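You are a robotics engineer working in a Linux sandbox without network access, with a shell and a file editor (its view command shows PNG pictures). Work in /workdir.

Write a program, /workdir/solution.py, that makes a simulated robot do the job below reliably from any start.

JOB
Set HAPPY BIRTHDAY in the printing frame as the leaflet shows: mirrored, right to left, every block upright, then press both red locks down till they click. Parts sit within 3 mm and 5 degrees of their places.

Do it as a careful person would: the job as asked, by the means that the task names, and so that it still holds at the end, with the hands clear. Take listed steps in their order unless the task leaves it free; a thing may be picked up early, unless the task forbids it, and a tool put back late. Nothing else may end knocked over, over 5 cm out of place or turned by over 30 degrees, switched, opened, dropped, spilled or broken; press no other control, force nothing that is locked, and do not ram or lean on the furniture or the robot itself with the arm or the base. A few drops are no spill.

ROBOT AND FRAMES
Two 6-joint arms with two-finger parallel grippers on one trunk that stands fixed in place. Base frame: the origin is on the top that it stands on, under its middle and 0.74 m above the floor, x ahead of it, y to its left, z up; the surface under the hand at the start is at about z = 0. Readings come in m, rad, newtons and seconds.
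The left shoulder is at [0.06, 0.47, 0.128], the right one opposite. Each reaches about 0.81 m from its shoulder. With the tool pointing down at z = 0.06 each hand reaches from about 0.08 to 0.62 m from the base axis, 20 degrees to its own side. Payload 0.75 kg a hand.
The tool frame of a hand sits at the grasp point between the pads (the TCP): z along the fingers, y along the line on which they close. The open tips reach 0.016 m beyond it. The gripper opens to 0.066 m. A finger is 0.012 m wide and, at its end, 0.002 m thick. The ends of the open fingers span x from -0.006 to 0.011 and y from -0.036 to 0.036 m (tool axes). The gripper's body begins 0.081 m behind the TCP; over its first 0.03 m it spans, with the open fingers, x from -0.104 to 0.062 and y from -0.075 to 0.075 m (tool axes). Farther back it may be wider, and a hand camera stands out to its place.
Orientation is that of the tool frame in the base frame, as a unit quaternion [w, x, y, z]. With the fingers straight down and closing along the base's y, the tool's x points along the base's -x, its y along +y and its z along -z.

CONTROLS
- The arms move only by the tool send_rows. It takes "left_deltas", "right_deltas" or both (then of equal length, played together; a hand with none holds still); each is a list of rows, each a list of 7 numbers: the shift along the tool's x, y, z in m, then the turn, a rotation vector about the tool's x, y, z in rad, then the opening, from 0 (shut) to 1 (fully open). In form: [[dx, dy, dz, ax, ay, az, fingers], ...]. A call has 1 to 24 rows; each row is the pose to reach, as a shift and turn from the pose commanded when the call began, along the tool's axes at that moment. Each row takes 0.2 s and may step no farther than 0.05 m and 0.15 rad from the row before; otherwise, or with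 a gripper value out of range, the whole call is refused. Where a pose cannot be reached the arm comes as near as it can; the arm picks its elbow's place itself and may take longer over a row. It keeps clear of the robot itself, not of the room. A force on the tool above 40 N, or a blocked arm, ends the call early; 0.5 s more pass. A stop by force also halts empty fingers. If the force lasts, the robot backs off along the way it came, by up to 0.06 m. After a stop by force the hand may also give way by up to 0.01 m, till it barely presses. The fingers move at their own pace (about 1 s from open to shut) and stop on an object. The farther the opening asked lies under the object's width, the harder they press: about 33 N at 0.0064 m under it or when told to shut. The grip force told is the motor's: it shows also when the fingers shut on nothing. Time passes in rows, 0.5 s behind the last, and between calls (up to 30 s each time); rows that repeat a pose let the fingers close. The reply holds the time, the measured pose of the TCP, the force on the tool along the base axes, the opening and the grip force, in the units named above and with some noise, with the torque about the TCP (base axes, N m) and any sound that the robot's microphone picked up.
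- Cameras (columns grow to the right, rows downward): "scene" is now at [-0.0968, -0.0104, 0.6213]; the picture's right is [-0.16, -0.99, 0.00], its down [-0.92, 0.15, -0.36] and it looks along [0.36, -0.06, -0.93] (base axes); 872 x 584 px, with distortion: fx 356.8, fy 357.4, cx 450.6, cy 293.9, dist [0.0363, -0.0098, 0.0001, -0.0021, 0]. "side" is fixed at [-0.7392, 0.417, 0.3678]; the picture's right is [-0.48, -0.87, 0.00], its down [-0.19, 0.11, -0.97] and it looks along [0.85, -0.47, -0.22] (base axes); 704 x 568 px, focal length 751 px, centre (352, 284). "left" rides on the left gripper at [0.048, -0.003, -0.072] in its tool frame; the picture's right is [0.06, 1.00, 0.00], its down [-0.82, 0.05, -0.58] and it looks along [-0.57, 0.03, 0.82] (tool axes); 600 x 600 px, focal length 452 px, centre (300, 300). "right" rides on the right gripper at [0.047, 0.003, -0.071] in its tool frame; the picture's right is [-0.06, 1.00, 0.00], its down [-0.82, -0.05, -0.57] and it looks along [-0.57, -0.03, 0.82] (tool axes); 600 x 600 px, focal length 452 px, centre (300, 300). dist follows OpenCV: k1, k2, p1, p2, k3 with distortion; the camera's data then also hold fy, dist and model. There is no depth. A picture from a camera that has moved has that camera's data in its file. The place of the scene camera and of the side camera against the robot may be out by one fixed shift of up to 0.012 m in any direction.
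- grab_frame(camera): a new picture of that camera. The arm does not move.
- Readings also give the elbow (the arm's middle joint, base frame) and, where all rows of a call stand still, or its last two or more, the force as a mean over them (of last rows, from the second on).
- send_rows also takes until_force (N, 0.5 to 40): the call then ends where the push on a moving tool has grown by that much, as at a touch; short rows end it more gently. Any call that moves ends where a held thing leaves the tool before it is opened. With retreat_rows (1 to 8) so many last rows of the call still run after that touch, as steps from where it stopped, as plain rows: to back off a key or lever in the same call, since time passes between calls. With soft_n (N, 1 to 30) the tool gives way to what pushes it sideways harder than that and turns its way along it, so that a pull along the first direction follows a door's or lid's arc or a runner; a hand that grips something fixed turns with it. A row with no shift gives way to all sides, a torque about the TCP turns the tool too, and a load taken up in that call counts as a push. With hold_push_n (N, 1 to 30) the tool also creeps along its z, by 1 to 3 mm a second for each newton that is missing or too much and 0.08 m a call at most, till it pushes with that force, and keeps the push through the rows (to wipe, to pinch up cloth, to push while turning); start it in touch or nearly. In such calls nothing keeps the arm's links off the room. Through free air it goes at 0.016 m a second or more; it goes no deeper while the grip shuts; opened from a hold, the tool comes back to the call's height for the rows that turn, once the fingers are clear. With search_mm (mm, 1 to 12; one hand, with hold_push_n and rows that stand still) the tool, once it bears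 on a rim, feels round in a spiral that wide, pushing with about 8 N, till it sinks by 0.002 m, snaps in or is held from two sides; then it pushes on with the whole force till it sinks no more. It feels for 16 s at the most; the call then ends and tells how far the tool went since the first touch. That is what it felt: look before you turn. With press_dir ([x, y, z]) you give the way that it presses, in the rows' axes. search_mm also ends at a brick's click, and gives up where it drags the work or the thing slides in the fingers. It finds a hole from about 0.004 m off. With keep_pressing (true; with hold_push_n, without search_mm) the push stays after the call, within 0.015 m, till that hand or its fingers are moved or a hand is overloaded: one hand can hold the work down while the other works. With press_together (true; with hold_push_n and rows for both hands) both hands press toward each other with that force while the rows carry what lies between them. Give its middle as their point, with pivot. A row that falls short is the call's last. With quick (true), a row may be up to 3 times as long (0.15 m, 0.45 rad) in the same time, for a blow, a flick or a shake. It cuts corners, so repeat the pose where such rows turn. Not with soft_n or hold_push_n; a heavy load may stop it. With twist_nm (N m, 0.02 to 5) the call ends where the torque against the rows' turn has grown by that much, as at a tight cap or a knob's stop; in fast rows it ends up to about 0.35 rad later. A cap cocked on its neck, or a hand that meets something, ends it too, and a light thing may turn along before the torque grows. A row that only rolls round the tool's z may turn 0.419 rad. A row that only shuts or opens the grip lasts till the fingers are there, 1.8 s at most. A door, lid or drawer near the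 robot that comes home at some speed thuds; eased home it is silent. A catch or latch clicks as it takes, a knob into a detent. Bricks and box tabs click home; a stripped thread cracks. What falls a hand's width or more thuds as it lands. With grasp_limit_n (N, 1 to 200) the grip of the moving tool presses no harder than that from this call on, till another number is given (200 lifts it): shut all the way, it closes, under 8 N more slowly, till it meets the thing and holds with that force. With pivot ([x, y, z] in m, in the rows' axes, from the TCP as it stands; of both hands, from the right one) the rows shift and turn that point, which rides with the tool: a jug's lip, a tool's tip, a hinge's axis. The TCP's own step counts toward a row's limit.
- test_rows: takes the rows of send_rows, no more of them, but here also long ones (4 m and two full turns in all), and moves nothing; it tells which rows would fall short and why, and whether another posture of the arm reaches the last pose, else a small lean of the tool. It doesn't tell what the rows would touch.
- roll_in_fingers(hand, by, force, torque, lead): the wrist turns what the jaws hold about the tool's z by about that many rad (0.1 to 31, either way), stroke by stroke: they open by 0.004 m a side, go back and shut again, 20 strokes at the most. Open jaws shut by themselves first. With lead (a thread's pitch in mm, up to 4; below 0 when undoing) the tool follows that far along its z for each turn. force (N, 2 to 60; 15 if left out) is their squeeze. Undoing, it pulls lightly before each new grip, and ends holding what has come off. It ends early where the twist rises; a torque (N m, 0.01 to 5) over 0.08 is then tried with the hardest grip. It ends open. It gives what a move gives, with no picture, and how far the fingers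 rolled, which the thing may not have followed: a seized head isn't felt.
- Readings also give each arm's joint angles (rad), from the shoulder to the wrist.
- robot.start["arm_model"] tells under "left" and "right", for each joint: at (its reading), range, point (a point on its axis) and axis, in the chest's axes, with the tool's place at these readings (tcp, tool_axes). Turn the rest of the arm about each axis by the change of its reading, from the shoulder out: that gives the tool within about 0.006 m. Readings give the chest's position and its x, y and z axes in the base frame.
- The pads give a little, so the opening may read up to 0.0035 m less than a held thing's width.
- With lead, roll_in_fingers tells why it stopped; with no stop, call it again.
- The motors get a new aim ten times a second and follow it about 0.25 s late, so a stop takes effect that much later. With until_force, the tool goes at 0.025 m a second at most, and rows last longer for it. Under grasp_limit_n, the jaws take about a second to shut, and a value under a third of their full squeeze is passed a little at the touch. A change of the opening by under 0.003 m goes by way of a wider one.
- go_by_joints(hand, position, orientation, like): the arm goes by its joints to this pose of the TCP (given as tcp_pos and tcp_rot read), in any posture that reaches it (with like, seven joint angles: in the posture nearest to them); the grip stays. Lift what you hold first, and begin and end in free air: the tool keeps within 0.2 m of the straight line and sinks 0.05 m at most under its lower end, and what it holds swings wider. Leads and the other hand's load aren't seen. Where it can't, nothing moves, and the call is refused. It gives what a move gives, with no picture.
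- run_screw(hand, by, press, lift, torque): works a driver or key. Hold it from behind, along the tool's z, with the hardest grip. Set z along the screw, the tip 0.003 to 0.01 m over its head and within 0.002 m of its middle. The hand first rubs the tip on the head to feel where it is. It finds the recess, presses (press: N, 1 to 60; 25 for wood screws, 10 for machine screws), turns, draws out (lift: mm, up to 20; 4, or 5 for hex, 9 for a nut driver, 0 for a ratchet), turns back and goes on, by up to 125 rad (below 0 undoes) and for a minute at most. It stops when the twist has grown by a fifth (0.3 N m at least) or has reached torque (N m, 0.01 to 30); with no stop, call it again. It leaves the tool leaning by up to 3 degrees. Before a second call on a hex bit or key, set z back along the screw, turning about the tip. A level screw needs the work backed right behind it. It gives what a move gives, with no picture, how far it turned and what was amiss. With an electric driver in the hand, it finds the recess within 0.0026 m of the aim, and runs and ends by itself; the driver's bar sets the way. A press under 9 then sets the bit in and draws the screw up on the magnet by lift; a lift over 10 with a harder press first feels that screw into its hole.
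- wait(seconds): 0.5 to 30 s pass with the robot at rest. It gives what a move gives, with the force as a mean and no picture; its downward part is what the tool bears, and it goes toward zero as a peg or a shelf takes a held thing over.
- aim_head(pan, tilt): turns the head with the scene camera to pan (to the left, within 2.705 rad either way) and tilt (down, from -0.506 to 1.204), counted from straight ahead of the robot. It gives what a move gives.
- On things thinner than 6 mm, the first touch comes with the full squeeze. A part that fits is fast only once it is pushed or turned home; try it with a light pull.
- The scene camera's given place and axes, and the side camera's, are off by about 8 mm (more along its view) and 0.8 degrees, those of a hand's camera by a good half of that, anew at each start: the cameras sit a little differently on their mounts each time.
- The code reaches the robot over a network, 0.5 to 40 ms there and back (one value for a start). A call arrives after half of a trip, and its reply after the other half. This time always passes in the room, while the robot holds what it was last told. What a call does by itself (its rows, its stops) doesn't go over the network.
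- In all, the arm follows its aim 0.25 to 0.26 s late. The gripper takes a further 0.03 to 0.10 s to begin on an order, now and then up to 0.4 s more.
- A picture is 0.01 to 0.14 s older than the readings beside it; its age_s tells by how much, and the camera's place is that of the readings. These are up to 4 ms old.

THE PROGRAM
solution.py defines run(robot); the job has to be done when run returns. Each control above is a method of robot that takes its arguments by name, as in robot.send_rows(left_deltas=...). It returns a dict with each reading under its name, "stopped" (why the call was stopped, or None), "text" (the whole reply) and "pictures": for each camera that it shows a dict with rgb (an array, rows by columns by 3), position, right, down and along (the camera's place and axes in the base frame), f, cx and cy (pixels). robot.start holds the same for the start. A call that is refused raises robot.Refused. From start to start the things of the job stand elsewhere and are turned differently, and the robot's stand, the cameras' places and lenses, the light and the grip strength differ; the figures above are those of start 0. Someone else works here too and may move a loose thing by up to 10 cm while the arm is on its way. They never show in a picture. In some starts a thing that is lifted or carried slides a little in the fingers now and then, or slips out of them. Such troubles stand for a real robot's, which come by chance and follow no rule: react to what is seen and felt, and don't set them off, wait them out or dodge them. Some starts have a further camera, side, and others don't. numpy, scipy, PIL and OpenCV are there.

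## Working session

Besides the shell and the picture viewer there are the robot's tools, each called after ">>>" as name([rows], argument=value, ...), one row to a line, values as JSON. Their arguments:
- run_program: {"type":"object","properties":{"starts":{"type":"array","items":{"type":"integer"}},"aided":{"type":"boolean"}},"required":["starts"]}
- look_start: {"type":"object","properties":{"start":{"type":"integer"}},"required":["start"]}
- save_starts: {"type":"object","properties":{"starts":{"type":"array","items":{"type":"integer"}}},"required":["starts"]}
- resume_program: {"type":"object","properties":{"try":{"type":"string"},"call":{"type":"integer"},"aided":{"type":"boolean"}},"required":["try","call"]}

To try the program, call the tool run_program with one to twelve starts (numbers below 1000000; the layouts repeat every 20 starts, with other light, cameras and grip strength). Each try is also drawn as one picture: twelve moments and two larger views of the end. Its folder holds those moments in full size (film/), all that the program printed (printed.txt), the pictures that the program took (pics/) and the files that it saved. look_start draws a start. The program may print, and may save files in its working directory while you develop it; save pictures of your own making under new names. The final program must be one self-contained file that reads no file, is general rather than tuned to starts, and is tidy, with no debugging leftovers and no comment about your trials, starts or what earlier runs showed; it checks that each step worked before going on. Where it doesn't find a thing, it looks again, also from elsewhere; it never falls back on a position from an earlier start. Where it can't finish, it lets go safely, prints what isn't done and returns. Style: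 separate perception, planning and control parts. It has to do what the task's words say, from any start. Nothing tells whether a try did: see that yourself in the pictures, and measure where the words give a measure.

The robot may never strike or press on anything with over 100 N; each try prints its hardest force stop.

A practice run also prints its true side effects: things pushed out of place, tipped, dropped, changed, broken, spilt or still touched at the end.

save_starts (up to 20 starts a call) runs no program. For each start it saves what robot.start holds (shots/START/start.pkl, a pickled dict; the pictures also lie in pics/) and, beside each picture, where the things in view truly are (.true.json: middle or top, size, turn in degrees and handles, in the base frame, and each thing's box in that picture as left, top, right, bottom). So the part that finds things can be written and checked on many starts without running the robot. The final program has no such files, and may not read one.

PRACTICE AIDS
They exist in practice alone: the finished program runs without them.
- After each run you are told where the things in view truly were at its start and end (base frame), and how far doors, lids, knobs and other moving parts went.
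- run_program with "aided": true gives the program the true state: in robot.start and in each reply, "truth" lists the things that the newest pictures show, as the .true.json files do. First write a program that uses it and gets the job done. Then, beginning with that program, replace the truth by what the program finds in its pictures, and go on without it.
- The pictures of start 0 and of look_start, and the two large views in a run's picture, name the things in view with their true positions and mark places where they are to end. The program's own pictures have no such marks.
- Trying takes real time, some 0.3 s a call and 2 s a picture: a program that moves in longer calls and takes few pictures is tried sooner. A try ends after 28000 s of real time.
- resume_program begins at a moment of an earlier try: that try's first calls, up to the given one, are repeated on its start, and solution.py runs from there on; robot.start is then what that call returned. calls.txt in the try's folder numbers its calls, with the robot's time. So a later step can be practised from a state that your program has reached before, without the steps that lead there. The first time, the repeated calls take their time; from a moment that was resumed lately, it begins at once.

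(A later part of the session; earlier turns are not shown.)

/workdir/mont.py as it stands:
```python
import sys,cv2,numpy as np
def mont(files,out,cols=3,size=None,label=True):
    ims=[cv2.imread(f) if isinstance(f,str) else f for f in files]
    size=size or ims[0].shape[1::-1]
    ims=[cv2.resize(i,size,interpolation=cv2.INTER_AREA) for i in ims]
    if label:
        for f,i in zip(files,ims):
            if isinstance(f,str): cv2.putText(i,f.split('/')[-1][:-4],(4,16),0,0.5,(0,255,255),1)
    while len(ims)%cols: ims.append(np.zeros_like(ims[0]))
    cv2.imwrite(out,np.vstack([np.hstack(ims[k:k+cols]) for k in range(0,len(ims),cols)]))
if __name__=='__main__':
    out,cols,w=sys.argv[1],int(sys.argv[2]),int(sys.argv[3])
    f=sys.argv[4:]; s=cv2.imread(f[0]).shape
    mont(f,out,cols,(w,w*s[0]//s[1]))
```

```bash
cd /workdir && cat parts/h_job.py devshim.py dev.py tr.py x1.py
```

```text
# ======================================================================================================
# The job
# ======================================================================================================

GRIP_FORCE = 20.0
APPROACH_OPENING = 44.0


def rest_pose(sign):
    return hand_down(190, sign * 330, 190, sign * 90 * DEG)


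class Job:
    def __init__(self, robot):
        self.robot = robot
        self.arms = [Arm(robot, "left"), Arm(robot, "right")]
        self.slots = lay_out()
        self.frames = {}
        self.loose = []

    def scene(self):
        picture = self.robot.grab_frame(camera="scene")["pictures"]["scene"]
        return View(picture, white=white_of(picture))

    def set_solids(self, frame):
        return [frame(slot.part.corners) for slot in self.slots if slot.part]

    def prepare(self):
        for arm in self.arms:
            arm.opening = FULL_OPENING
            here = arm.tool
            arm.move(Pose(here.R, vec(200, arm.sign * max(330, abs(here.p[1])), max(here.p[2], 220))), rest_pose(arm.sign))
        scene = self.scene()
        frame, spots = spot_frames(scene)[0], search_spots(scene)
        note("scene", frame.p, frame.yaw / DEG, spots)  # dev
        for arm in self.arms:
            pictures = [arm.snap()]
            arm.white = white_of(pictures[0])
            shots = []
            for pose in calibration_poses(frame, arm.sign):
                arm.move(pose)
                pictures.append(arm.snap())
                shots.append((arm.joints, pictures[-1]))
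                if len(shots) == 1:
                    arm.white = white_of(pictures[-1])
            mounts = [fit_mount(picture, arm.read_mount, arm.width) for picture in pictures]
            note("mounts", [m and arm.read_mount.error_to(m)[:3] for m in mounts])  # dev
            arm.body.mount = Pose.from_step(np.median([(m @ arm.read_mount.inv).step for m in mounts if m], 0)) @ arm.read_mount
            sightings, now = [], arm.joints
            for joints, picture in shots:
                arm.joints = joints
                view = arm.view_of(picture)
                fit = fit_frame(view, self.frames[arm] if sightings else spot_frames(view)[0], rough=True)
                sightings.append((joints, view.pose.inv @ fit.pose, fit.information))
                arm.body, self.frames[arm], misfit = calibrate(arm.body, sightings)
                note("calib", fit.support(), arm.body.offsets / DEG, arm.body.flange.p, self.frames[arm].p, self.frames[arm].yaw / DEG, misfit)  # dev
            arm.joints = now
            for spot in spots:
                if spot[1] * arm.sign > 0:
                    arm.move(arm.tool.shifted(UP * max(0, 100 - arm.tool.p[2])), viewpoint(spot, 160, arm.heading))
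                    self.survey(arm)
            arm.move(rest_pose(arm.sign))

    def survey(self, arm):
        view = arm.look()
        for part in find_parts(view):
            note("saw", part.kind, part.pose.p, part.pose.yaw / DEG)  # dev
            self.loose = [old for old in self.loose if np.linalg.norm(old.pose.p - part.pose.p) > 12] + [part]

    def pick(self, arm, part):
        grip = grip_on(part.kind, arm.sign)
        arm.opening = APPROACH_OPENING
        above = (part.pose.levelled() @ grip).shifted(40 * UP)
        arm.move(arm.tool.shifted(UP * max(0, 70 - arm.tool.p[2])), above)
        view = arm.look()
        seen = locate(view, part)
        note("pick", part.kind, seen.pose.p - part.pose.p, seen.pose.p, seen.pose.yaw / DEG)  # dev
        goal = Pose.at(*seen.pose.p[:2], TRAY_TOP, seen.pose.yaw) @ grip
        arm.move(goal.shifted(22 * UP), goal, pace=GENTLE)
        arm.settle(goal, (1.0, 1.5, 0.8))
        held = arm.tool.inv @ goal @ grip.inv
        arm.set_opening(0, grasp_limit_n=GRIP_FORCE)
        note("width", arm.width, arm.reading[arm.side + "_grasp_force"], held.p)  # dev
        self.loose.remove(part)
        if arm.width < 18:
            raise Setback("nothing gripped")
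        arm.move(goal.shifted((CARRY_HEIGHT - TRAY_TOP) * UP), pace=GENTLE)
        return Pose(held.R, held.p * (1, 0, 1))

    def observe(self, arm, kind, held):
        view, tool = arm.look(), arm.tool
        fit = fit_part(view, Part(kind, tool @ held), [0.7, 2, 2, 0.1, 0.02, 0.03], outline=True, reaches=(14, 8, 4, 2))
        frame = fit_frame(view, self.frames[arm], self.set_solids(self.frames[arm]) + [Part(kind, fit.pose).corners])
        note("  held", fit.support(BARE), fit.support(WOOD, RED), degs((held.inv @ tool.inv @ fit.pose).step), "frame", frame and (frame.support(), frame.matched.sum(), degs((self.frames[arm].inv @ frame.pose).step)))  # dev
        if frame:
            self.frames[arm] = frame.pose
        note("  in frame", degs((self.frames[arm].inv @ fit.pose).step))  # dev
        return tool.inv @ fit.pose

    def place(self, arm, slot, held):
        def tool_for(aside, z):
            return self.frames[arm] @ Pose.at(slot.place.p[0], slot.place.p[1] + aside, z) @ held.inv

        gap = 0 if slot.kind == LOCK else ENTRY_GAP
        arm.move(tool_for(gap, CARRY_HEIGHT))
        held = self.observe(arm, slot.kind, held)
        arm.move(tool_for(gap, 34), pace=GENTLE)
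        arm.settle(tool_for(gap, 34), (0.6 if slot.kind == LOCK else 1.5, 1.0, 2))
        arm.move(tool_for(gap, 19.5), pace=CREEP)
        arm.settle(tool_for(gap, 19.5), (1.0, 0.5, 1.2))
        held = self.observe(arm, slot.kind, held)
        arm.move(tool_for(gap, FRAME_FLOOR + 0.7), pace=CREEP, touching=True)
        held = self.observe(arm, slot.kind, held)
        if slot.kind != LOCK:
            arm.move(tool_for(-1.0, FRAME_FLOOR + 0.7), pace=CREEP, touching=True)
            held = self.observe(arm, slot.kind, held)
        slot.part = Part(slot.kind, self.frames[arm].inv @ arm.tool @ held)
        arm.set_opening(34)
        arm.move(arm.tool.shifted(40 * UP), pace=GENTLE)
        view = arm.look()
        frame = fit_frame(view, self.frames[arm], self.set_solids(self.frames[arm]))
        if frame:
            self.frames[arm] = frame.pose
        fit = fit_part(view, Part(slot.kind, self.frames[arm] @ slot.part.pose), [1, 2, 1, 0.02, 0.02, 0.03])
        slot.part = Part(slot.kind, self.frames[arm].inv @ fit.pose)
        note("SET", slot.kind, fit.support(), degs((slot.place.inv @ slot.part.pose).step), frame and frame.support())  # dev

    def work(self):
        self.prepare()
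        for slot in self.slots:
            part = min((p for p in self.loose if p.kind == slot.kind), key=lambda p: p.pose.p[1])
            arm = self.arms[0 if part.pose.p[1] > 0 else 1]
            other = self.arms[1 if part.pose.p[1] > 0 else 0]
            if other.tool.p[1] * other.sign < 250:
                other.move(other.tool.shifted(30 * UP), rest_pose(other.sign))
            self.place(arm, slot, self.pick(arm, part))
        for arm in self.arms:
            arm.move(rest_pose(arm.sign))


def run(robot):
    Job(robot).work()


# ---- development only
import pickle as _pk, traceback as _tb
TRACE, CALLS = [], []
np.set_printoptions(precision=2, suppress=True, linewidth=250)
def degs(s): return np.r_[s[:3], s[3:] / DEG]
def _fmt(a):
    if isinstance(a, (float, np.floating)): return "%.2f" % a
    if isinstance(a, np.ndarray): return "[" + " ".join("%.1f" % x for x in a.ravel()) + "]"
    if isinstance(a, (list, tuple)): return "(" + " ".join(_fmt(x) for x in a) + ")"
    return str(a)
NOTES = []
def note(*a):
    NOTES.append("%d: " % len(CALLS) + " ".join(_fmt(x) for x in a))
    if globals().get("ECHO"): print(NOTES[-1])
class Recorder:
    def __init__(s, robot): s._r = robot; s.start = robot.start; s.Refused = robot.Refused; s.count = 0
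    def __getattr__(s, name):
        def call(**kw):
            try: r = getattr(s._r, name)(**kw)
            except s.Refused as e:
                CALLS.append((name, kw, dict(refused=str(e)))); raise
            s.count += 1
            keep = dict(r)
            if keep.get("pictures"): keep["pictures"] = {k: {**p, "rgb": cv2.imencode(".png", p["rgb"])[1]} for k, p in keep["pictures"].items()} if not globals().get("ECHO") else None
            CALLS.append((name, kw, keep)); return r
        return call
_run = run
def run(robot):
    try: _run(Recorder(robot))
    except Exception: _tb.print_exc(); print(_tb.format_exc()[-1500:])
    if not globals().get("ECHO"):
        _pk.dump(dict(start=dict(robot.start), calls=CALLS, trace=TRACE), open("rec.pkl", "wb")); open("notes.txt", "w").write("\n".join(NOTES) + "\n")
import pickle,glob,json,time,sys,os
for f in sorted(glob.glob('/workdir/parts/[a-y]_*.py'))+['/workdir/devshim.py']:exec(compile(open(f).read(),f,'exec'))
ECHO=True
from mont import mont
def bgr(v,g=1.):return np.clip(v.rgb[...,::-1]*g,0,255).astype(np.uint8).copy()
def dots(im,v,P,c=(0,255,0),r=1):
    for p in v.project(P):cv2.circle(im,tuple(np.round(np.clip(p,-9999,9999)*16).astype(int)),int(16*r),c,-1,cv2.LINE_AA,4)
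class End(BaseException):pass
class Replay:
    class Refused(Exception):pass
    def __init__(s,run,stop=10**9):
        d=pickle.load(open(glob.glob(f'/workdir/runs/{run}/rec.pkl')[0],'rb'));s.start=d['start'];s.calls=d['calls'];s.k=0;s.stop=stop
    def __getattr__(s,name):
        def call(**kw):
            if s.k>=min(len(s.calls),s.stop):raise End
            n,k,r=s.calls[s.k]
            if n!=name or k.get('camera')!=kw.get('camera'):print('replay diverged at',s.k,n,name);raise End
            s.k+=1
            if 'refused' in r:raise s.Refused(r['refused'])
            r=dict(r)
            if r.get('pictures'):r['pictures']={c:{**p,'rgb':cv2.imdecode(p['rgb'],1)} for c,p in r['pictures'].items()}
            return r
        return call
exec(open('dev.py').read())
d=pickle.load(open(glob.glob(f'runs/{sys.argv[1]}/rec.pkl')[0],'rb'));a,b=int(sys.argv[2]),int(sys.argv[3])
f=lambda x,n=1:' '.join(f'%{4+n}.{n}f'%v for v in x)
for t in d['trace']:
    if a<=t['call']<=b:print(t['call'],t['side'][0],'T' if t['touching'] else ' ',f(t['goal'],0),'| err',f(degs(t['error'])),'| dq',f((t['got']-t['want'])*1e3,0),'| dir',''.join('-0+'[int(x)+1] for x in t['directions']),'| F',f(t['force'],0),*(['| sag',f(t['state'][:,0]*1e3,0),'| b',f(t['state'][:,1]*1e3,0)] if len(sys.argv)>4 else []))
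def _run(robot):
    job=Job(robot);out=[]
    arm=job.arms[1]
    here=arm.tool;arm.move(Pose(here.R, vec(200, arm.sign * max(330, abs(here.p[1])), max(here.p[2], 220))), rest_pose(arm.sign))
    arm.move(hand_down(188,83,80,arm.heading))
    q=arm.chain.inverse(arm.commanded,arm.joints)
    def log(tag):out.append((arm.side,tag,q.copy(),arm.joints,arm.reading['time']))
    for tag,st,n in(('tiny',.02,1),('small',.3,1),('small3',.3,4),('mid',2,1),('mid3',2,4)):
        for s in [1,-1]*7:
            q[5]+=s*st/1000;q[0]+=s*st/1000;arm.send([arm.chain.forward(q)[0]]*n);log(tag)
    def gbj(tag):
        P=arm.chain.forward(q)[0];x,y,z,w=Rotation.from_matrix(P.R).as_quat()
        arm.take_reading(robot.go_by_joints(hand=arm.side,position=list(P.p/1000),orientation=[w,x,y,z]));arm.commanded=P;log(tag)
    for s in [1,-1]*7:q[0]+=s*.002;gbj('gbj')
    print(arm.reading['text'][:200])
    for j,st in((2,3),(0,1.5)):
        for s in [1]*9+[-1]*12:q[j]+=s*st/1000;gbj('gbj%d'%j)
    arm.move(rest_pose(arm.sign))
    _pk.dump(out,open('x1.pkl','wb'))
```

```bash
cd /workdir && ls runs runs/005_start0 runs/005_start0/film | head -70; sed -n 1,400p runs/005_start0/notes.txt | cut -c1-200 | head -230
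```

```text
runs:
002_start0
003_start0
003_start3
004_start0
005_start0
006_start0
007_start0

runs/005_start0:
calls.txt
film
film.png
notes.txt
pics
printed.txt
rec.pkl
solution.py

runs/005_start0/film:
00_0s.png
01_23s.png
02_50s.png
03_85s.png
04_110s.png
05_141s.png
06_176s.png
07_223s.png
08_278s.png
09_382s.png
10_472s.png
11_562s.png
5: scene [159.9 2.9 0.0] -0.67 ([237.4 -229.3 12.0] [154.4 -228.6 12.0] [71.2 -228.6 12.0] [231.0 234.8 12.0] [150.7 235.4 12.0] [70.0 236.2 12.0])
14: mounts ([3.6 4.5 2.0] [3.6 4.5 2.0] [3.6 4.6 2.0] [3.6 4.6 1.9] [3.6 4.6 1.9])
14: calib 0.96 [-0.0 -0.2 -0.1 2.0 0.1 0.0] [0.0 0.0 -0.0] [153.6 -2.8 0.0] -2.84 0.00
14: calib 0.98 [0.0 -0.5 0.4 2.0 0.1 1.1] [0.1 0.3 0.0] [154.4 -0.7 0.0] -1.73 0.18
14: calib 0.92 [0.0 -0.5 0.2 1.9 0.2 1.2] [-0.6 0.7 0.2] [155.3 -1.2 0.0] -1.70 0.24
14: calib 0.96 [0.0 -0.6 0.4 1.8 0.1 1.1] [-0.5 0.7 -0.0] [155.7 -0.6 0.0] -1.74 0.17
16: ((L 0.92) (D 0.93) (E 0.90))
16: saw L [230.8 234.8 8.3] 2.15
16: saw D [173.4 297.9 10.8] -2.14
16: saw E [169.4 177.1 8.7] -5.41
18: ((D 0.92) (A 0.91) (E 0.90) (candles 0.94) (I 0.92) (T 0.90) (B 0.91))
18: saw D [172.4 298.2 10.8] -1.42
18: saw A [171.1 237.9 8.5] -4.14
18: saw E [169.6 177.8 8.5] -4.17
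18: saw candles [113.3 299.4 9.5] -1.55
18: saw I [111.5 239.2 8.0] -0.54
18: saw T [109.9 179.0 7.9] -5.07
18: saw B [53.9 300.9 9.2] 1.56
20: ((D 0.91) (T 0.90) (candles 0.92) (I 0.90) (Y 0.93) (B 0.89) (lock 0.82))
20: saw D [171.3 298.2 10.4] -1.23
20: saw T [109.9 179.3 7.7] -6.84
20: saw candles [112.5 299.5 9.6] -1.30
20: saw I [111.3 239.1 7.7] -0.82
20: saw Y [51.6 241.0 8.1] -0.61
20: saw B [53.2 301.0 9.6] 2.14
20: saw lock [50.1 180.3 6.9] -7.22
30: mounts ([3.8 1.1 0.6] [3.8 1.2 0.6] [3.9 1.1 0.5] [3.8 1.1 0.4] [3.8 1.1 0.6])
30: calib 0.97 [0.0 0.0 0.1 -0.8 0.3 0.0] [-0.0 0.0 -0.0] [160.7 1.5 0.0] 0.16 0.00
30: calib 0.88 [0.0 -0.3 0.5 -0.8 0.2 1.1] [-0.0 0.1 0.0] [161.2 -0.3 0.0] -0.93 0.10
30: calib 0.96 [-0.0 -0.2 0.4 -0.8 0.2 1.1] [0.1 -0.1 0.2] [161.0 -0.3 0.0] -0.95 0.14
30: calib 1.00 [-0.0 -0.1 0.3 -0.7 0.3 1.2] [-0.0 -0.1 0.0] [160.8 0.6 0.0] -1.17 0.28
32: ((Y 0.92) (H 0.91))
32: saw Y [239.1 -236.7 7.8] 1.89
32: saw H [179.5 -176.9 8.0] 1.75
34: ((H 0.91) (H 0.84) (L 0.59) (R 0.87) (candles 0.91) (P 0.91) (lock 0.65))
34: saw H [178.9 -176.8 8.1] 1.52
34: saw H [178.8 -236.4 7.4] 0.49
34: saw R [119.3 -176.6 7.7] 6.32
34: saw candles [119.0 -236.4 8.0] 0.07
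34: saw P [59.5 -296.2 8.4] 3.37
36: ((R 0.87) (candles 0.91) (P 0.91) (P 0.92) (A 0.93) (lock 0.89))
36: saw R [118.8 -176.1 7.3] 5.74
36: saw candles [118.4 -236.3 8.1] -0.20
36: saw P [58.9 -176.2 8.1] -3.98
36: saw P [58.8 -296.5 10.3] 3.46
36: saw A [58.8 -236.5 8.9] -1.57
36: saw lock [118.6 -295.8 7.0] 0.38
39: locate 0.89
39: pick candles [0.5 -0.3 1.1] [118.9 -236.6 9.1] -0.07
45: settled 5 [0.2 0.6 -0.4] [-0.2 0.0 -0.2]
46: width 24.50 19.40 [3.1 -0.7 27.3]
49:   held 0.94 1.00 [-0.1 -0.1 -0.0 -0.3 0.5 0.1] frame (0.99 164 [-0.1 -0.1 -0.1 0.0 0.1 -0.0])
49:   in frame [26.6 -73.1 38.2 -0.7 0.6 0.0]
50: settled 0 [-1.3 -0.6 -1.0] [0.2 -0.2 -0.1]
52: settled 1 [-0.7 0.2 0.3] [-0.0 -0.2 0.1]
53:   held 0.95 0.99 [-0.0 -0.0 0.1 0.1 -0.1 -0.0] frame (0.99 201 [0.1 0.0 0.2 0.1 0.1 -0.0])
53:   in frame [24.7 -70.7 19.2 0.2 -0.2 -0.1]
55:   held 0.93 0.64 [-0.1 -0.5 0.4 -0.6 0.1 0.1] frame (0.98 191 [-0.4 -0.1 -0.0 -0.0 0.0 0.1])
55:   in frame [24.5 -72.4 9.2 -0.5 -0.0 0.0]
57:   held 0.95 0.68 [0.2 1.6 -1.3 1.8 0.4 0.3] frame (0.98 191 [0.3 0.0 0.1 0.1 0.0 -0.1])
57:   in frame [24.6 -72.5 8.0 2.1 0.4 0.5]
60: SET candles 0.96 [-0.4 1.5 0.9 1.4 0.5 0.2] 1.00
62: locate 0.88
62: pick H [-0.1 -0.7 2.0] [178.7 -237.1 9.4] 0.55
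66: settled 3 [-0.7 0.4 0.1] [0.2 -0.2 -0.3]
67: width 24.50 18.50 [4.1 -0.2 26.8]
70:   held 0.75 0.80 [-0.1 0.8 -0.4 0.5 0.4 -0.1] frame (1.00 165 [0.1 -0.0 0.1 -0.0 0.1 0.1])
70:   in frame [27.7 -47.0 38.9 0.2 0.3 -0.1]
72: settled 1 [-0.3 0.7 -0.6] [0.1 0.2 -0.1]
75: settled 2 [0.4 0.4 0.2] [-0.1 0.2 0.1]
76:   held 0.75 0.53 [-0.2 -1.2 -1.2 -4.2 0.6 0.1] frame (0.99 175 [-0.1 0.1 0.1 0.1 -0.0 -0.1])
76:   in frame [24.5 -48.6 18.1 -4.4 0.7 0.0]
78:   held 0.69 0.26 [0.4 -0.7 -3.1 -5.8 -0.0 0.7] frame (0.99 156 [0.3 -0.2 0.0 0.2 -0.0 -0.0])
78:   in frame [25.3 -47.1 4.6 -6.1 -0.1 0.9]
80:   held 0.68 0.50 [-0.1 0.8 -1.0 0.3 0.1 0.1] frame (0.99 162 [-0.1 -0.1 -0.1 -0.1 0.1 0.1])
80:   in frame [24.7 -48.8 6.3 0.3 -0.3 0.3]
83: SET H 0.34 [0.1 0.2 -1.2 0.5 -0.2 0.9] 0.99
85: locate 0.90
85: pick A [-0.2 -0.1 1.1] [58.6 -236.7 10.0] -1.97
87: settled 1 [-0.7 -0.4 -0.5] [-0.2 -0.1 -0.4]
88: width 24.50 17.70 [4.0 0.3 27.4]
91:   held 0.75 0.88 [-0.1 -1.4 -1.1 -0.4 0.1 0.7] frame (1.00 155 [0.0 0.2 -0.0 -0.1 -0.2 0.0])
91:   in frame [27.0 -29.2 33.0 -1.1 0.5 0.5]
92: settled 0 [-0.0 0.0 0.9] [-0.0 0.3 0.2]
93: settled 0 [-0.7 -0.3 -1.1] [0.0 0.0 0.2]
94:   held 0.87 0.47 [-0.1 0.9 0.8 3.3 0.3 -0.3] frame (0.99 160 [0.0 -0.1 0.1 0.0 0.1 -0.0])
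94:   in frame [25.1 -23.2 21.3 3.3 0.1 -0.4]
96:   held 0.75 0.36 [0.1 -1.9 -0.1 -5.1 -0.3 0.7] frame (0.99 144 [-0.2 0.1 -0.1 0.1 0.0 0.0])
96:   in frame [25.2 -27.0 9.8 -5.1 -0.4 0.5]
98:   held 0.75 0.29 [0.1 -0.0 0.2 0.3 -0.1 -0.2] frame (0.99 145 [0.1 0.0 0.2 0.0 0.0 0.0])
98:   in frame [24.9 -27.3 9.5 0.4 -0.4 0.1]
101: SET A 0.89 [-0.0 1.8 2.6 0.9 -0.4 -0.4] 0.99
103: locate 0.91
103: pick P [-0.1 0.0 -1.0] [58.7 -296.5 9.3] 3.37
107: settled 3 [0.1 0.1 -0.8] [0.1 -0.3 0.0]
108: width 24.50 18.80 [3.3 -0.0 27.6]
111:   held 0.82 0.78 [-0.2 0.0 -1.2 -0.2 0.3 0.3] frame (0.99 140 [-0.1 -0.0 -0.1 0.0 -0.1 0.1])
111:   in frame [30.3 -7.1 31.3 -0.8 0.2 0.2]
115: settled 3 [-1.4 0.7 -0.9] [-0.1 -0.1 -0.0]
120: settled 4 [-0.8 0.0 0.2] [-0.0 -0.2 0.1]
121:   held 0.79 0.59 [-0.1 -0.4 0.4 -0.6 0.0 -0.2] frame (0.99 146 [-0.0 -0.0 0.2 0.0 0.1 -0.0])
121:   in frame [24.9 -3.4 19.6 -0.4 -0.1 -0.4]
123:   held 0.66 0.24 [0.1 -0.5 0.4 -0.6 -0.2 -0.1] frame (0.99 130 [0.2 -0.0 -0.3 -0.0 0.0 0.1])
123:   in frame [25.0 -4.4 9.4 -0.6 0.0 -0.5]
125:   held 0.65 0.28 [0.0 -0.3 0.3 -0.4 -0.2 -0.1] frame (0.99 132 [-0.1 0.0 0.4 -0.0 0.0 -0.0])
125:   in frame [24.6 -8.0 9.6 -0.4 -0.2 -0.5]
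128: SET P 1.00 [-0.3 -0.3 2.2 -0.5 -0.2 -0.5] 0.98
130: locate 0.91
130: pick P [-0.0 -0.6 1.4] [58.8 -176.8 9.5] -4.28
134: settled 3 [0.4 -0.5 -0.3] [-0.2 0.2 0.3]
135: width 24.50 18.50 [2.8 0.4 27.2]
138:   held 0.82 0.86 [0.0 -0.7 0.0 -0.3 -0.1 -0.1] frame (0.99 159 [-0.0 -0.1 0.1 0.0 -0.1 -0.0])
138:   in frame [26.7 12.1 33.7 -1.1 -0.0 -0.5]
139: settled 0 [-1.2 0.5 0.9] [0.0 0.1 -0.2]
141: settled 1 [0.2 0.0 0.5] [-0.2 0.3 -0.1]
142:   held 0.82 0.60 [-0.1 -0.3 -0.0 -0.7 0.2 0.0] frame (0.98 127 [-0.0 -0.2 -0.3 0.1 0.2 0.1])
142:   in frame [24.8 14.7 19.3 -1.0 0.3 0.0]
144:   held 0.79 0.29 [0.1 0.2 -0.3 0.2 -0.1 0.2] frame (0.98 111 [-0.0 0.2 -0.1 0.1 0.0 0.0])
144:   in frame [24.8 15.1 8.5 0.0 -0.3 0.2]
146:   held 0.79 0.21 [-0.0 0.0 -0.0 -0.0 -0.0 -0.0] frame (1.00 116 [0.3 -0.1 0.2 0.1 0.0 0.0])
146:   in frame [24.5 11.2 8.3 -0.2 -0.2 -0.0]
149: SET P 0.94 [-0.3 -0.6 1.6 0.0 -0.2 -0.2] 0.98
151: locate 0.89
151: pick Y [-0.5 0.4 -1.0] [238.6 -236.3 6.7] 1.84
157: settled 5 [0.9 1.0 0.2] [-0.3 0.3 0.2]
158: width 24.50 19.30 [2.3 -1.2 26.7]
161:   held 0.77 0.88 [0.0 -2.4 -1.2 -0.9 -0.1 -0.3] frame (0.91 118 [0.1 -0.1 0.1 -0.1 -0.1 0.3])
161:   in frame [24.8 34.3 35.4 -1.1 0.1 -0.9]
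163: settled 1 [0.7 0.4 0.6] [-0.1 -0.2 0.0]
169: settled 5 [-0.5 -0.5 0.5] [0.1 -0.3 -0.1]
170:   held 0.87 0.96 [-0.0 0.2 -0.2 0.2 -0.4 -0.4] frame (0.88 96 [-0.1 -0.2 0.2 0.2 0.0 -0.2])
170:   in frame [25.5 36.7 18.4 0.3 -0.6 -0.1]
172:   held 0.84 0.54 [-0.0 -0.7 0.2 -1.5 0.1 0.3] frame (0.86 95 [-0.3 0.2 -0.5 0.0 0.0 -0.0])
172:   in frame [25.0 35.6 10.6 -1.3 0.0 0.3]
174:   held 0.92 0.30 [-0.2 1.0 -1.1 0.5 -0.1 -0.5] frame (0.96 96 [0.3 0.1 0.0 0.1 -0.0 0.0])
174:   in frame [24.3 32.7 7.5 0.6 -0.1 -0.6]
177: SET Y 0.89 [-0.5 1.0 -0.2 0.7 -0.0 -0.2] 0.93
180: locate 0.91
180: pick candles [0.6 0.6 -0.9] [113.1 300.1 8.7] -1.26
182: settled 1 [0.3 -0.1 0.7] [0.2 0.1 0.2]
183: width 24.50 19.10 [2.9 0.2 26.2]
186:   held 0.90 0.86 [0.3 0.2 -0.1 0.1 -0.2 0.0] frame (0.90 111 [-0.1 0.2 -0.0 -0.0 -0.1 0.0])
186:   in frame [26.4 63.6 34.3 0.6 0.3 0.3]
191: settled 4 [0.3 -0.9 0.1] [0.2 0.2 0.0]
195: settled 3 [0.3 0.1 0.7] [-0.1 0.2 0.1]
196:   held 0.90 0.80 [0.0 0.1 0.2 -0.1 -0.1 -0.0] frame (0.91 98 [0.1 0.0 0.3 -0.1 0.0 -0.0])
196:   in frame [25.1 61.0 18.9 0.2 -0.2 -0.1]
198:   held 0.90 0.70 [-0.1 -0.3 -0.1 -0.8 0.1 -0.0] frame (0.91 84 [0.0 0.0 0.2 0.0 -0.1 0.1])
198:   in frame [25.2 59.7 8.4 -0.7 0.0 -0.2]
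200:   held 0.89 0.72 [-0.1 0.0 -0.0 0.0 0.3 -0.1] frame (0.88 83 [0.1 -0.0 -0.3 0.0 -0.0 -0.1])
200:   in frame [25.3 57.3 8.9 0.1 0.4 -0.2]
203: SET candles 0.99 [0.2 1.0 2.1 0.6 0.3 -0.2] 0.92
205: locate 0.92
205: pick B [-0.0 0.8 -0.1] [53.2 301.8 9.5] 2.51
207: settled 1 [0.5 -1.3 0.3] [-0.0 0.1 0.2]
208: width 24.50 19.10 [2.7 1.2 26.6]
211:   held 0.75 0.74 [0.3 0.5 -1.5 0.1 -0.5 0.1] frame None
211:   in frame [-25.0 -73.7 27.3 1.3 -0.7 -0.0]
213: settled 1 [-0.8 -0.8 0.5] [0.3 0.3 0.0]
215: settled 1 [-0.7 -0.0 -1.2] [0.1 -0.3 -0.1]
216:   held 0.74 0.74 [0.1 0.0 0.1 -0.1 -0.3 0.1] frame (0.94 51 [0.8 -0.7 -0.1 -0.0 0.0 -0.0])
216:   in frame [-25.7 -75.5 20.8 -0.4 -0.2 0.2]
218:   held 0.87 0.65 [-0.0 0.1 1.0 -0.8 0.1 -0.2] frame (0.87 62 [-0.2 0.2 -0.5 -0.2 -0.1 -0.0])
218:   in frame [-24.9 -74.1 9.5 -0.7 0.2 -0.1]
220:   held 0.77 0.69 [-0.1 -0.1 -0.3 0.0 0.3 0.1] frame (0.91 63 [-0.3 0.0 0.0 -0.0 -0.0 0.1])
220:   in frame [-24.6 -78.3 9.2 -0.0 0.3 0.0]
223: SET B 1.00 [0.2 0.8 2.6 -0.5 0.3 -0.2] 1.00
225: locate 0.91
225: pick I [0.4 1.4 2.0] [111.7 240.5 9.7] -1.02
230: settled 4 [0.2 -0.7 -0.1] [-0.1 -0.1 -0.6]
231: width 24.50 19.20 [0.6 0.6 27.0]
234:   held 0.67 0.85 [-0.0 -0.6 2.8 0.9 0.3 0.6] frame (0.88 78 [0.0 0.5 0.2 0.1 -0.1 0.0])
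234:   in frame [-21.2 -60.2 35.7 1.3 0.2 0.9]
236: settled 1 [0.1 0.2 0.0] [0.0 0.1 0.1]
238: settled 1 [-0.8 0.0 -0.2] [0.1 -0.4 0.1]
239:   held 0.64 0.78 [-0.0 0.0 0.1 -0.2 0.0 -0.1] frame (0.81 74 [0.1 0.2 -0.1 -0.0 0.0 -0.0])
239:   in frame [-25.1 -60.6 19.9 -0.6 0.1 -0.1]
241:   held 0.95 0.50 [0.0 -0.3 -0.3 -0.8 -0.0 -0.1] frame (0.83 69 [-0.0 -0.0 -0.0 -0.0 0.1 0.1])
241:   in frame [-25.4 -59.0 9.3 -1.1 0.0 -0.3]
243:   held 0.95 0.50 [0.0 0.1 0.1 -0.1 0.0 -0.0] frame (0.87 71 [-0.0 -0.2 -0.0 -0.1 0.0 -0.0])
243:   in frame [-25.1 -61.5 9.5 0.2 0.0 0.2]
246: SET I 1.00 [-0.1 1.3 2.4 0.0 0.0 0.3] 0.97
250: locate 0.89
250: pick R [0.6 -1.1 1.7] [119.4 -177.2 9.0] 6.15
251: settled 0 [0.9 -1.2 -0.1] [0.1 -0.2 -0.0]
252: width 24.50 19.60 [2.5 1.2 27.0]
255:   held 0.80 0.94 [-0.1 0.8 1.4 0.7 0.2 0.3] frame (0.97 154 [-0.0 0.1 -0.2 -0.1 0.0 0.0])
255:   in frame [-24.9 -43.4 40.9 0.4 0.2 0.6]
257: settled 1 [-0.5 0.6 0.3] [-0.2 -0.1 0.2]
259: settled 1 [-0.5 0.2 0.6] [-0.2 0.2 0.1]
260:   held 0.77 0.64 [-0.1 -0.2 0.2 -0.2 0.2 0.2] frame (0.99 148 [-0.1 -0.2 0.1 0.1 0.1 -0.0])
260:   in frame [-25.4 -43.0 19.0 -0.5 0.3 0.1]
262:   held 0.83 0.62 [0.0 0.8 -0.5 1.3 0.1 0.4] frame (0.95 141 [0.1 0.2 -0.5 0.1 0.1 0.0])
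262:   in frame [-25.2 -41.5 8.7 1.2 -0.1 0.5]
264:   held 0.85 0.25 [0.1 0.2 -0.2 0.0 -0.1 0.2] frame (0.96 141 [-0.0 -0.1 0.1 0.0 0.0 0.0])
264:   in frame [-25.0 -45.1 8.7 0.5 -0.2 0.2]
267: SET R 0.97 [0.1 1.1 1.4 0.8 -0.2 -0.6] 0.99
270: locate 0.87
270: pick T [0.7 0.0 -0.7] [110.6 179.4 7.0] -4.94
274: settled 3 [0.9 -0.1 0.6] [-0.1 -0.1 0.1]
275: width 24.50 18.90 [2.5 0.0 26.3]
278:   held 0.91 0.90 [0.1 0.8 -0.7 -0.5 0.1 0.4] frame (0.97 87 [0.0 0.4 0.0 0.0 0.1 0.0])
278:   in frame [-20.4 -20.7 36.2 0.1 0.0 0.6]
280: settled 1 [0.5 0.1 1.2] [0.0 0.3 -0.2]
281: settled 0 [0.2 0.0 0.2] [0.1 0.4 -0.1]
282:   held 1.00 0.81 [0.1 -0.3 -0.9 0.6 0.3 -0.2] frame (0.91 81 [-0.1 0.0 -0.2 -0.1 -0.0 0.0])
282:   in frame [-24.8 -23.3 18.7 1.1 0.4 -0.1]
284:   held 0.96 0.62 [-0.0 0.2 1.3 -1.7 -0.3 -0.0] frame (0.87 69 [0.2 0.2 -0.0 -0.1 -0.1 0.1])
284:   in frame [-25.1 -22.1 8.8 -1.5 -0.5 0.2]
286:   held 0.89 0.66 [0.1 0.0 0.1 0.1 -0.5 0.2] frame (0.92 72 [0.0 -0.0 0.2 -0.1 -0.1 -0.0])
286:   in frame [-24.8 -26.5 9.0 0.1 -0.6 0.2]
289: SET T 0.94 [0.2 1.1 1.2 -0.3 -0.7 0.2] 0.99
292: locate 0.85
292: pick H [0.2 -0.4 1.2] [179.2 -177.2 9.3] 1.84
294: settled 1 [0.2 1.0 -0.4] [-0.1 -0.3 -0.1]
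295: width 24.50 18.20 [3.2 -1.1 27.3]
298:   held 0.72 0.80 [-0.2 0.9 -0.0 0.3 0.6 0.4] frame (1.00 119 [0.3 0.0 0.1 -0.0 0.0 0.1])
298:   in frame [-23.9 -1.3 39.7 -0.0 0.4 0.3]
299: settled 0 [-0.8 0.2 -0.1] [0.0 -0.2 -0.3]
300: settled 0 [-0.4 0.2 -1.0] [0.1 -0.3 -0.2]
301:   held 0.69 0.75 [-0.1 0.1 0.4 0.8 0.0 -0.1] frame (0.96 124 [0.1 0.1 -0.1 0.1 -0.1 0.1])
301:   in frame [-25.3 -2.3 21.0 1.0 0.0 -0.1]
303:   held 0.91 0.20 [0.0 0.5 0.6 1.8 -0.1 0.0] frame (0.94 117 [-0.4 0.0 -0.2 0.1 -0.0 -0.2])
303:   in frame [-25.3 -1.9 10.8 2.0 0.1 0.2]
305:   held 0.88 0.30 [0.1 -0.3 0.3 -0.4 -0.2 0.0] frame (0.95 126 [0.2 -0.1 -0.0 -0.0 0.0 0.1])
305:   in frame [-24.9 -6.7 10.5 0.2 -0.1 -0.3]
308: SET H 0.81 [-0.0 -0.3 2.7 0.4 -0.4 -0.3] 0.98
311: locate 0.86
311: pick D [1.3 0.7 -0.2] [172.6 298.9 10.2] -1.50
313: settled 1 [-0.3 -0.1 0.6] [0.2 -0.2 0.2]
```

View /workdir/start0/pics/000_scene.png

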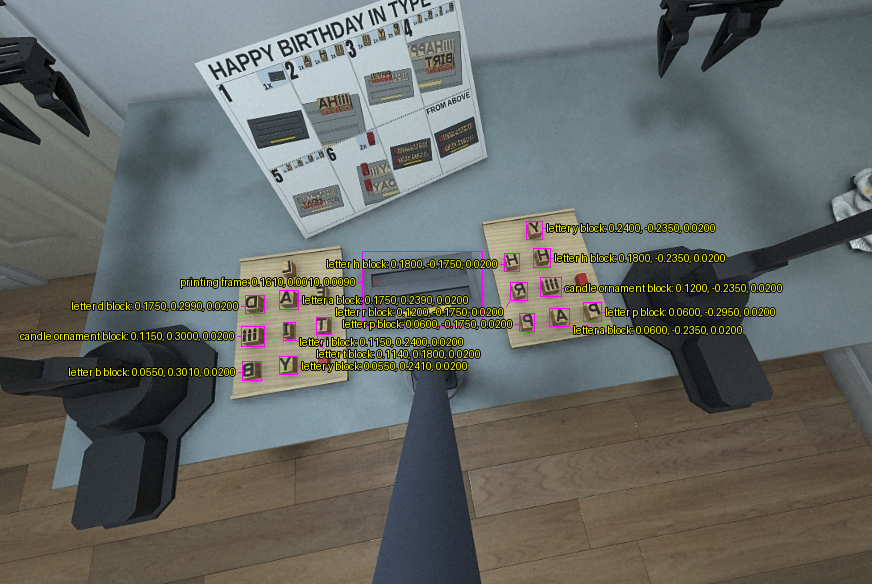

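```bash
cd /workdir && tail -n 62 runs/005_start0/notes.txt | cut -c1-180; ls runs/005_start0/pics | tail -20; cat runs/005_start0/calls.txt | tail -5; cat mont.py; cat shots/0/pics/000_scene.true.json 2>/dev/null | head -30; ls shots/0 shots/0/pics
```

```text
320:   in frame [-24.9 19.0 19.5 0.1 -0.1 0.1]
322:   held 0.61 0.67 [0.1 -0.1 0.6 -0.8 -0.2 -0.1] frame (0.95 92 [-0.1 -0.1 -0.2 -0.0 0.0 0.0])
322:   in frame [-25.2 18.6 9.3 -0.9 -0.3 0.0]
324:   held 0.61 0.68 [0.0 0.0 0.2 -0.1 -0.2 0.3] frame (0.95 93 [-0.1 -0.0 0.1 -0.1 -0.1 -0.1])
324:   in frame [-24.7 15.3 9.7 0.1 -0.3 0.3]
327: SET D 0.89 [0.2 1.7 2.9 -0.3 -0.3 0.2] 0.97
329: locate 0.87
329: pick A [0.4 0.9 2.0] [171.5 238.9 10.5] -3.89
333: settled 3 [0.5 0.9 0.8] [-0.2 0.0 0.3]
334: width 24.50 18.50 [2.8 -1.0 26.1]
337:   held 0.69 0.95 [0.1 0.5 0.5 -0.2 -0.1 -0.4] frame (0.93 128 [0.0 0.3 0.2 -0.0 0.0 0.0])
337:   in frame [-23.1 41.6 36.9 0.1 -0.0 -0.4]
338: settled 0 [-0.0 0.8 0.6] [0.1 0.3 -0.1]
339: settled 0 [-0.4 -0.4 0.1] [0.1 -0.1 0.0]
340:   held 0.80 0.94 [0.1 0.1 0.3 -0.4 -0.4 -0.3] frame (0.90 124 [0.2 0.2 0.1 -0.0 -0.1 0.0])
340:   in frame [-25.6 40.6 19.6 -0.5 -0.3 -0.3]
342:   held 0.83 0.65 [0.2 -0.2 0.4 -1.0 -0.4 0.4] frame (0.90 112 [0.1 -0.1 -0.0 -0.0 -0.1 0.0])
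342:   in frame [-25.1 41.1 9.1 -1.2 -0.1 0.5]
344:   held 0.81 0.72 [-0.1 -0.0 -0.0 0.0 0.4 -0.1] frame (0.92 110 [-0.1 -0.0 -0.2 -0.1 -0.1 0.0])
344:   in frame [-24.7 37.8 9.5 0.1 0.3 -0.3]
347: SET A 0.94 [0.0 1.2 2.7 -0.4 0.1 -0.6] 0.97
349: locate 0.88
349: pick Y [0.1 -0.3 -2.1] [51.7 240.7 6.0] -0.30
354: settled 4 [-0.8 -0.5 0.1] [-0.0 -0.2 -0.1]
355: width 24.50 18.10 [4.2 0.5 26.8]
358:   held 0.78 0.87 [0.1 0.0 1.0 -0.2 -0.1 -0.0] frame (0.98 122 [0.2 -0.0 0.3 0.1 0.1 0.1])
358:   in frame [-26.1 65.5 37.6 0.7 -0.2 0.3]
359: settled 0 [-0.5 -0.6 -0.0] [0.0 -0.2 0.3]
361: settled 1 [0.3 0.2 0.1] [0.2 0.1 0.0]
362:   held 0.78 0.87 [0.0 0.1 0.4 -0.3 -0.2 0.0] frame (0.91 117 [0.1 0.2 -0.2 -0.1 -0.0 0.0])
362:   in frame [-24.9 63.9 20.2 -0.2 0.1 -0.1]
364:   held 0.82 0.68 [0.1 -0.2 0.3 -1.0 -0.4 0.4] frame (0.93 126 [0.0 0.1 0.2 0.0 -0.0 0.1])
364:   in frame [-24.8 63.4 9.0 -1.0 -0.3 0.3]
366:   held 0.80 0.70 [-0.1 -0.0 -0.0 0.1 0.3 -0.0] frame (0.91 105 [0.0 0.1 -0.2 0.1 0.0 -0.1])
366:   in frame [-24.7 59.8 9.1 0.0 0.3 0.1]
369: SET Y 0.97 [-0.0 1.0 1.4 -0.4 0.1 0.1] 0.99
372: locate 0.84
372: pick lock [-0.0 -0.1 0.1] [118.6 -296.0 7.1] 0.10
374: settled 1 [0.7 0.2 0.5] [-0.2 -0.1 0.1]
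375: width 24.10 18.90 [3.4 -0.3 26.4]
378:   held 0.00 1.00 [0.1 0.0 -1.2 -0.4 0.1 -0.1] frame (0.90 47 [0.3 0.0 0.2 0.0 0.2 0.1])
378:   in frame [26.7 79.8 30.8 -1.0 -0.2 -0.4]
384: NOT settled [1.7 0.3 3.5] [-0.2 0.5 0.1]
390: NOT settled [1.0 -0.3 2.1] [-0.1 0.5 0.1]
391:   held 0.00 0.61 [-0.2 -0.3 0.8 0.3 -0.1 0.0] frame (0.92 45 [-0.2 -0.0 0.1 0.0 0.1 -0.1])
391:   in frame [25.1 78.5 18.1 -0.3 -0.1 0.0]
393:   held 0.00 0.39 [0.1 0.0 0.3 -0.2 0.1 -0.3] frame (0.89 41 [0.3 -0.2 0.1 0.1 -0.1 0.1])
393:   in frame [25.7 80.8 8.8 -0.4 -0.0 -0.3]
396: SET lock 0.72 [0.3 0.1 2.6 -0.5 -0.5 -0.1] 0.88
400: locate 1.00
400: pick lock [0.4 0.7 0.0] [50.4 181.0 6.9] -1.20
401: settled 0 [-0.3 -0.5 -0.6] [-0.0 0.1 0.0]
402: width 24.10 19.40 [2.8 0.5 27.5]
405:   held 0.00 1.00 [0.1 -0.9 0.6 1.4 0.1 -0.1] frame (0.99 141 [-0.1 0.2 -0.1 0.1 0.1 -0.0])
405:   in frame [-24.8 79.9 40.0 2.0 0.1 -0.3]
408: settled 2 [-0.2 0.5 0.6] [-0.1 -0.3 -0.1]
409: settled 0 [0.6 0.1 -0.1] [-0.0 -0.2 -0.1]
410:   held 0.00 1.00 [-0.0 0.3 0.5 1.0 -0.3 -0.4] frame (0.98 120 [0.2 0.2 0.3 0.0 -0.1 0.1])
410:   in frame [-25.0 80.7 19.8 0.8 -0.3 -0.3]
412:   held 0.00 0.84 [-0.5 -2.8 -0.3 -9.5 -0.2 -0.5] frame (0.99 109 [-0.0 0.2 0.6 -0.1 -0.1 0.0])
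412:   in frame [-25.9 77.9 8.2 -9.3 -0.0 -0.3]
415: SET lock 0.90 [-0.7 -0.5 2.8 -7.0 0.9 -0.2] 0.99
416_right.json
416_right.png
422_right.json
422_right.png
435_right.json
435_right.png
438_right.json
438_right.png
441_right.json
441_right.png
445_left.json
445_left.png
450_left.json
450_left.png
455_left.json
455_left.png
458_left.json
458_left.png
461_left.json
461_left.png
413 555.1 s send_rows
414 557.0 s send_rows
415 557.0 s grab_frame
416 560.9 s send_rows
417 561.8 s send_rows
import sys,cv2,numpy as np
def mont(files,out,cols=3,size=None,label=True):
    ims=[cv2.imread(f) if isinstance(f,str) else f for f in files]
    size=size or ims[0].shape[1::-1]
    ims=[cv2.resize(i,size,interpolation=cv2.INTER_AREA) for i in ims]
    if label:
        for f,i in zip(files,ims):
            if isinstance(f,str): cv2.putText(i,f.split('/')[-1][:-4],(4,16),0,0.5,(0,255,255),1)
    while len(ims)%cols: ims.append(np.zeros_like(ims[0]))
    cv2.imwrite(out,np.vstack([np.hstack(ims[k:k+cols]) for k in range(0,len(ims),cols)]))
if __name__=='__main__':
    out,cols,w=sys.argv[1],int(sys.argv[2]),int(sys.argv[3])
    f=sys.argv[4:]; s=cv2.imread(f[0]).shape
    mont(f,out,cols,(w,w*s[0]//s[1]))
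{"time_s": 0.0, "things": [{"name": "printing frame", "centre": [0.161, 0.001, 0.009], "size": [0.21, 0.116, 0.017], "yaw": -91.0, "tilt": 0, "foot_top_z": [0.0, 0.017], "box": [362, 251, 482, 326]}, {"name": "candle ornament block", "centre": [0.12, -0.235, 0.02], "size": [0.028, 0.025, 0.023], "yaw": -90.0, "tilt": 0, "foot_top_z": [0.008, 0.031], "box": [540, 277, 561, 296]}, {"name": "letter h block", "centre": [0.18, -0.175, 0.02], "size": [0.021, 0.025, 0.023], "yaw": -88.0, "tilt": 0, "foot_top_z": [0.008, 0.031], "box": [504, 253, 519, 271]}, {"name": "letter a block", "centre": [0.175, 0.239, 0.02], "size": [0.023, 0.025, 0.023], "yaw": -93.0, "tilt": 0, "foot_top_z": [0.008, 0.031], "box": [279, 290, 298, 309]}, {"name": "letter p block", "centre": [0.06, -0.175, 0.02], "size": [0.019, 0.025, 0.023], "yaw": -94.0, "tilt": 0, "foot_top_z": [0.008, 0.031], "box": [519, 313, 534, 331]}, {"name": "letter p block", "centre": [0.06, -0.295, 0.02], "size": [0.019, 0.025, 0.023], "yaw": -87.0, "tilt": 0, "foot_top_z": [0.008, 0.031], "box": [583, 302, 601, 321]}, {"name": "letter y block", "centre": [0.24, -0.235, 0.02], "size": [0.022, 0.025, 0.023], "yaw": -88.0, "tilt": 0, "foot_top_z": [0.008, 0.031], "box": [526, 221, 542, 239]}, {"name": "candle ornament block", "centre": [0.115, 0.3, 0.02], "size": [0.028, 0.025, 0.023], "yaw": -91.0, "tilt": 0, "foot_top_z": [0.008, 0.031], "box": [241, 326, 264, 346]}, {"name": "letter b block", "centre": [0.055, 0.301, 0.02], "size": [0.02, 0.025, 0.023], "yaw": -87.0, "tilt": 0, "foot_top_z": [0.008, 0.031], "box": [242, 361, 261, 380]}, {"name": "letter i block", "centre": [0.115, 0.24, 0.02], "size": [0.012, 0.025, 0.023], "yaw": -90.0, "tilt": 0, "foot_top_z": [0.008, 0.031], "box": [283, 322, 295, 340]}, {"name": "letter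 r block", "centre": [0.12, -0.175, 0.02], "size": [0.02, 0.025, 0.023], "yaw": -84.0, "tilt": 0, "foot_top_z": [0.008, 0.031], "box": [510, 282, 527, 300]}, {"name": "letter t block", "centre": [0.114, 0.18, 0.02], "size": [0.02, 0.025, 0.023], "yaw": -94.0, "tilt": 0, "foot_top_z": [0.008, 0.031], "box": [316, 317, 331, 334]}, {"name": "letter h block", "centre": [0.18, -0.235, 0.02], "size": [0.021, 0.025, 0.023], "yaw": -89.0, "tilt": 0, "foot_top_z": [0.008, 0.031], "box": [533, 248, 550, 267]}, {"name": "letter d block", "centre": [0.175, 0.299, 0.02], "size": [0.022, 0.025, 0.023], "yaw": -91.0, "tilt": 0, "foot_top_z": [0.008, 0.031], "box": [245, 295, 264, 313]}, {"name": "letter a block", "centre": [0.06, -0.235, 0.02], "size": [0.023, 0.025, 0.023], "yaw": -92.0, "tilt": 0, "foot_top_z": [0.008, 0.031], "box": [549, 308, 569, 326]}, {"name": "letter y block", "centre": [0.055, 0.241, 0.02], "size": [0.022, 0.025, 0.023], "yaw": -90.0, "tilt": 0, "foot_top_z": [0.008, 0.031], "box": [279, 356, 297, 374]}]}shots/0:
pics
start.pkl

shots/0/pics:
000_left.json
000_left.png
000_left.true.json
000_right.json
000_right.png
000_right.true.json
000_scene.json
000_scene.png
000_scene.true.json
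000_side.json
000_side.png
000_side.true.json
```

```bash
cd /workdir && python3 mont.py v/m.png 3 600 runs/005_start0/pics/455_left.png runs/005_start0/pics/458_left.png runs/005_start0/pics/461_left.png
```

```text
(no output)
```

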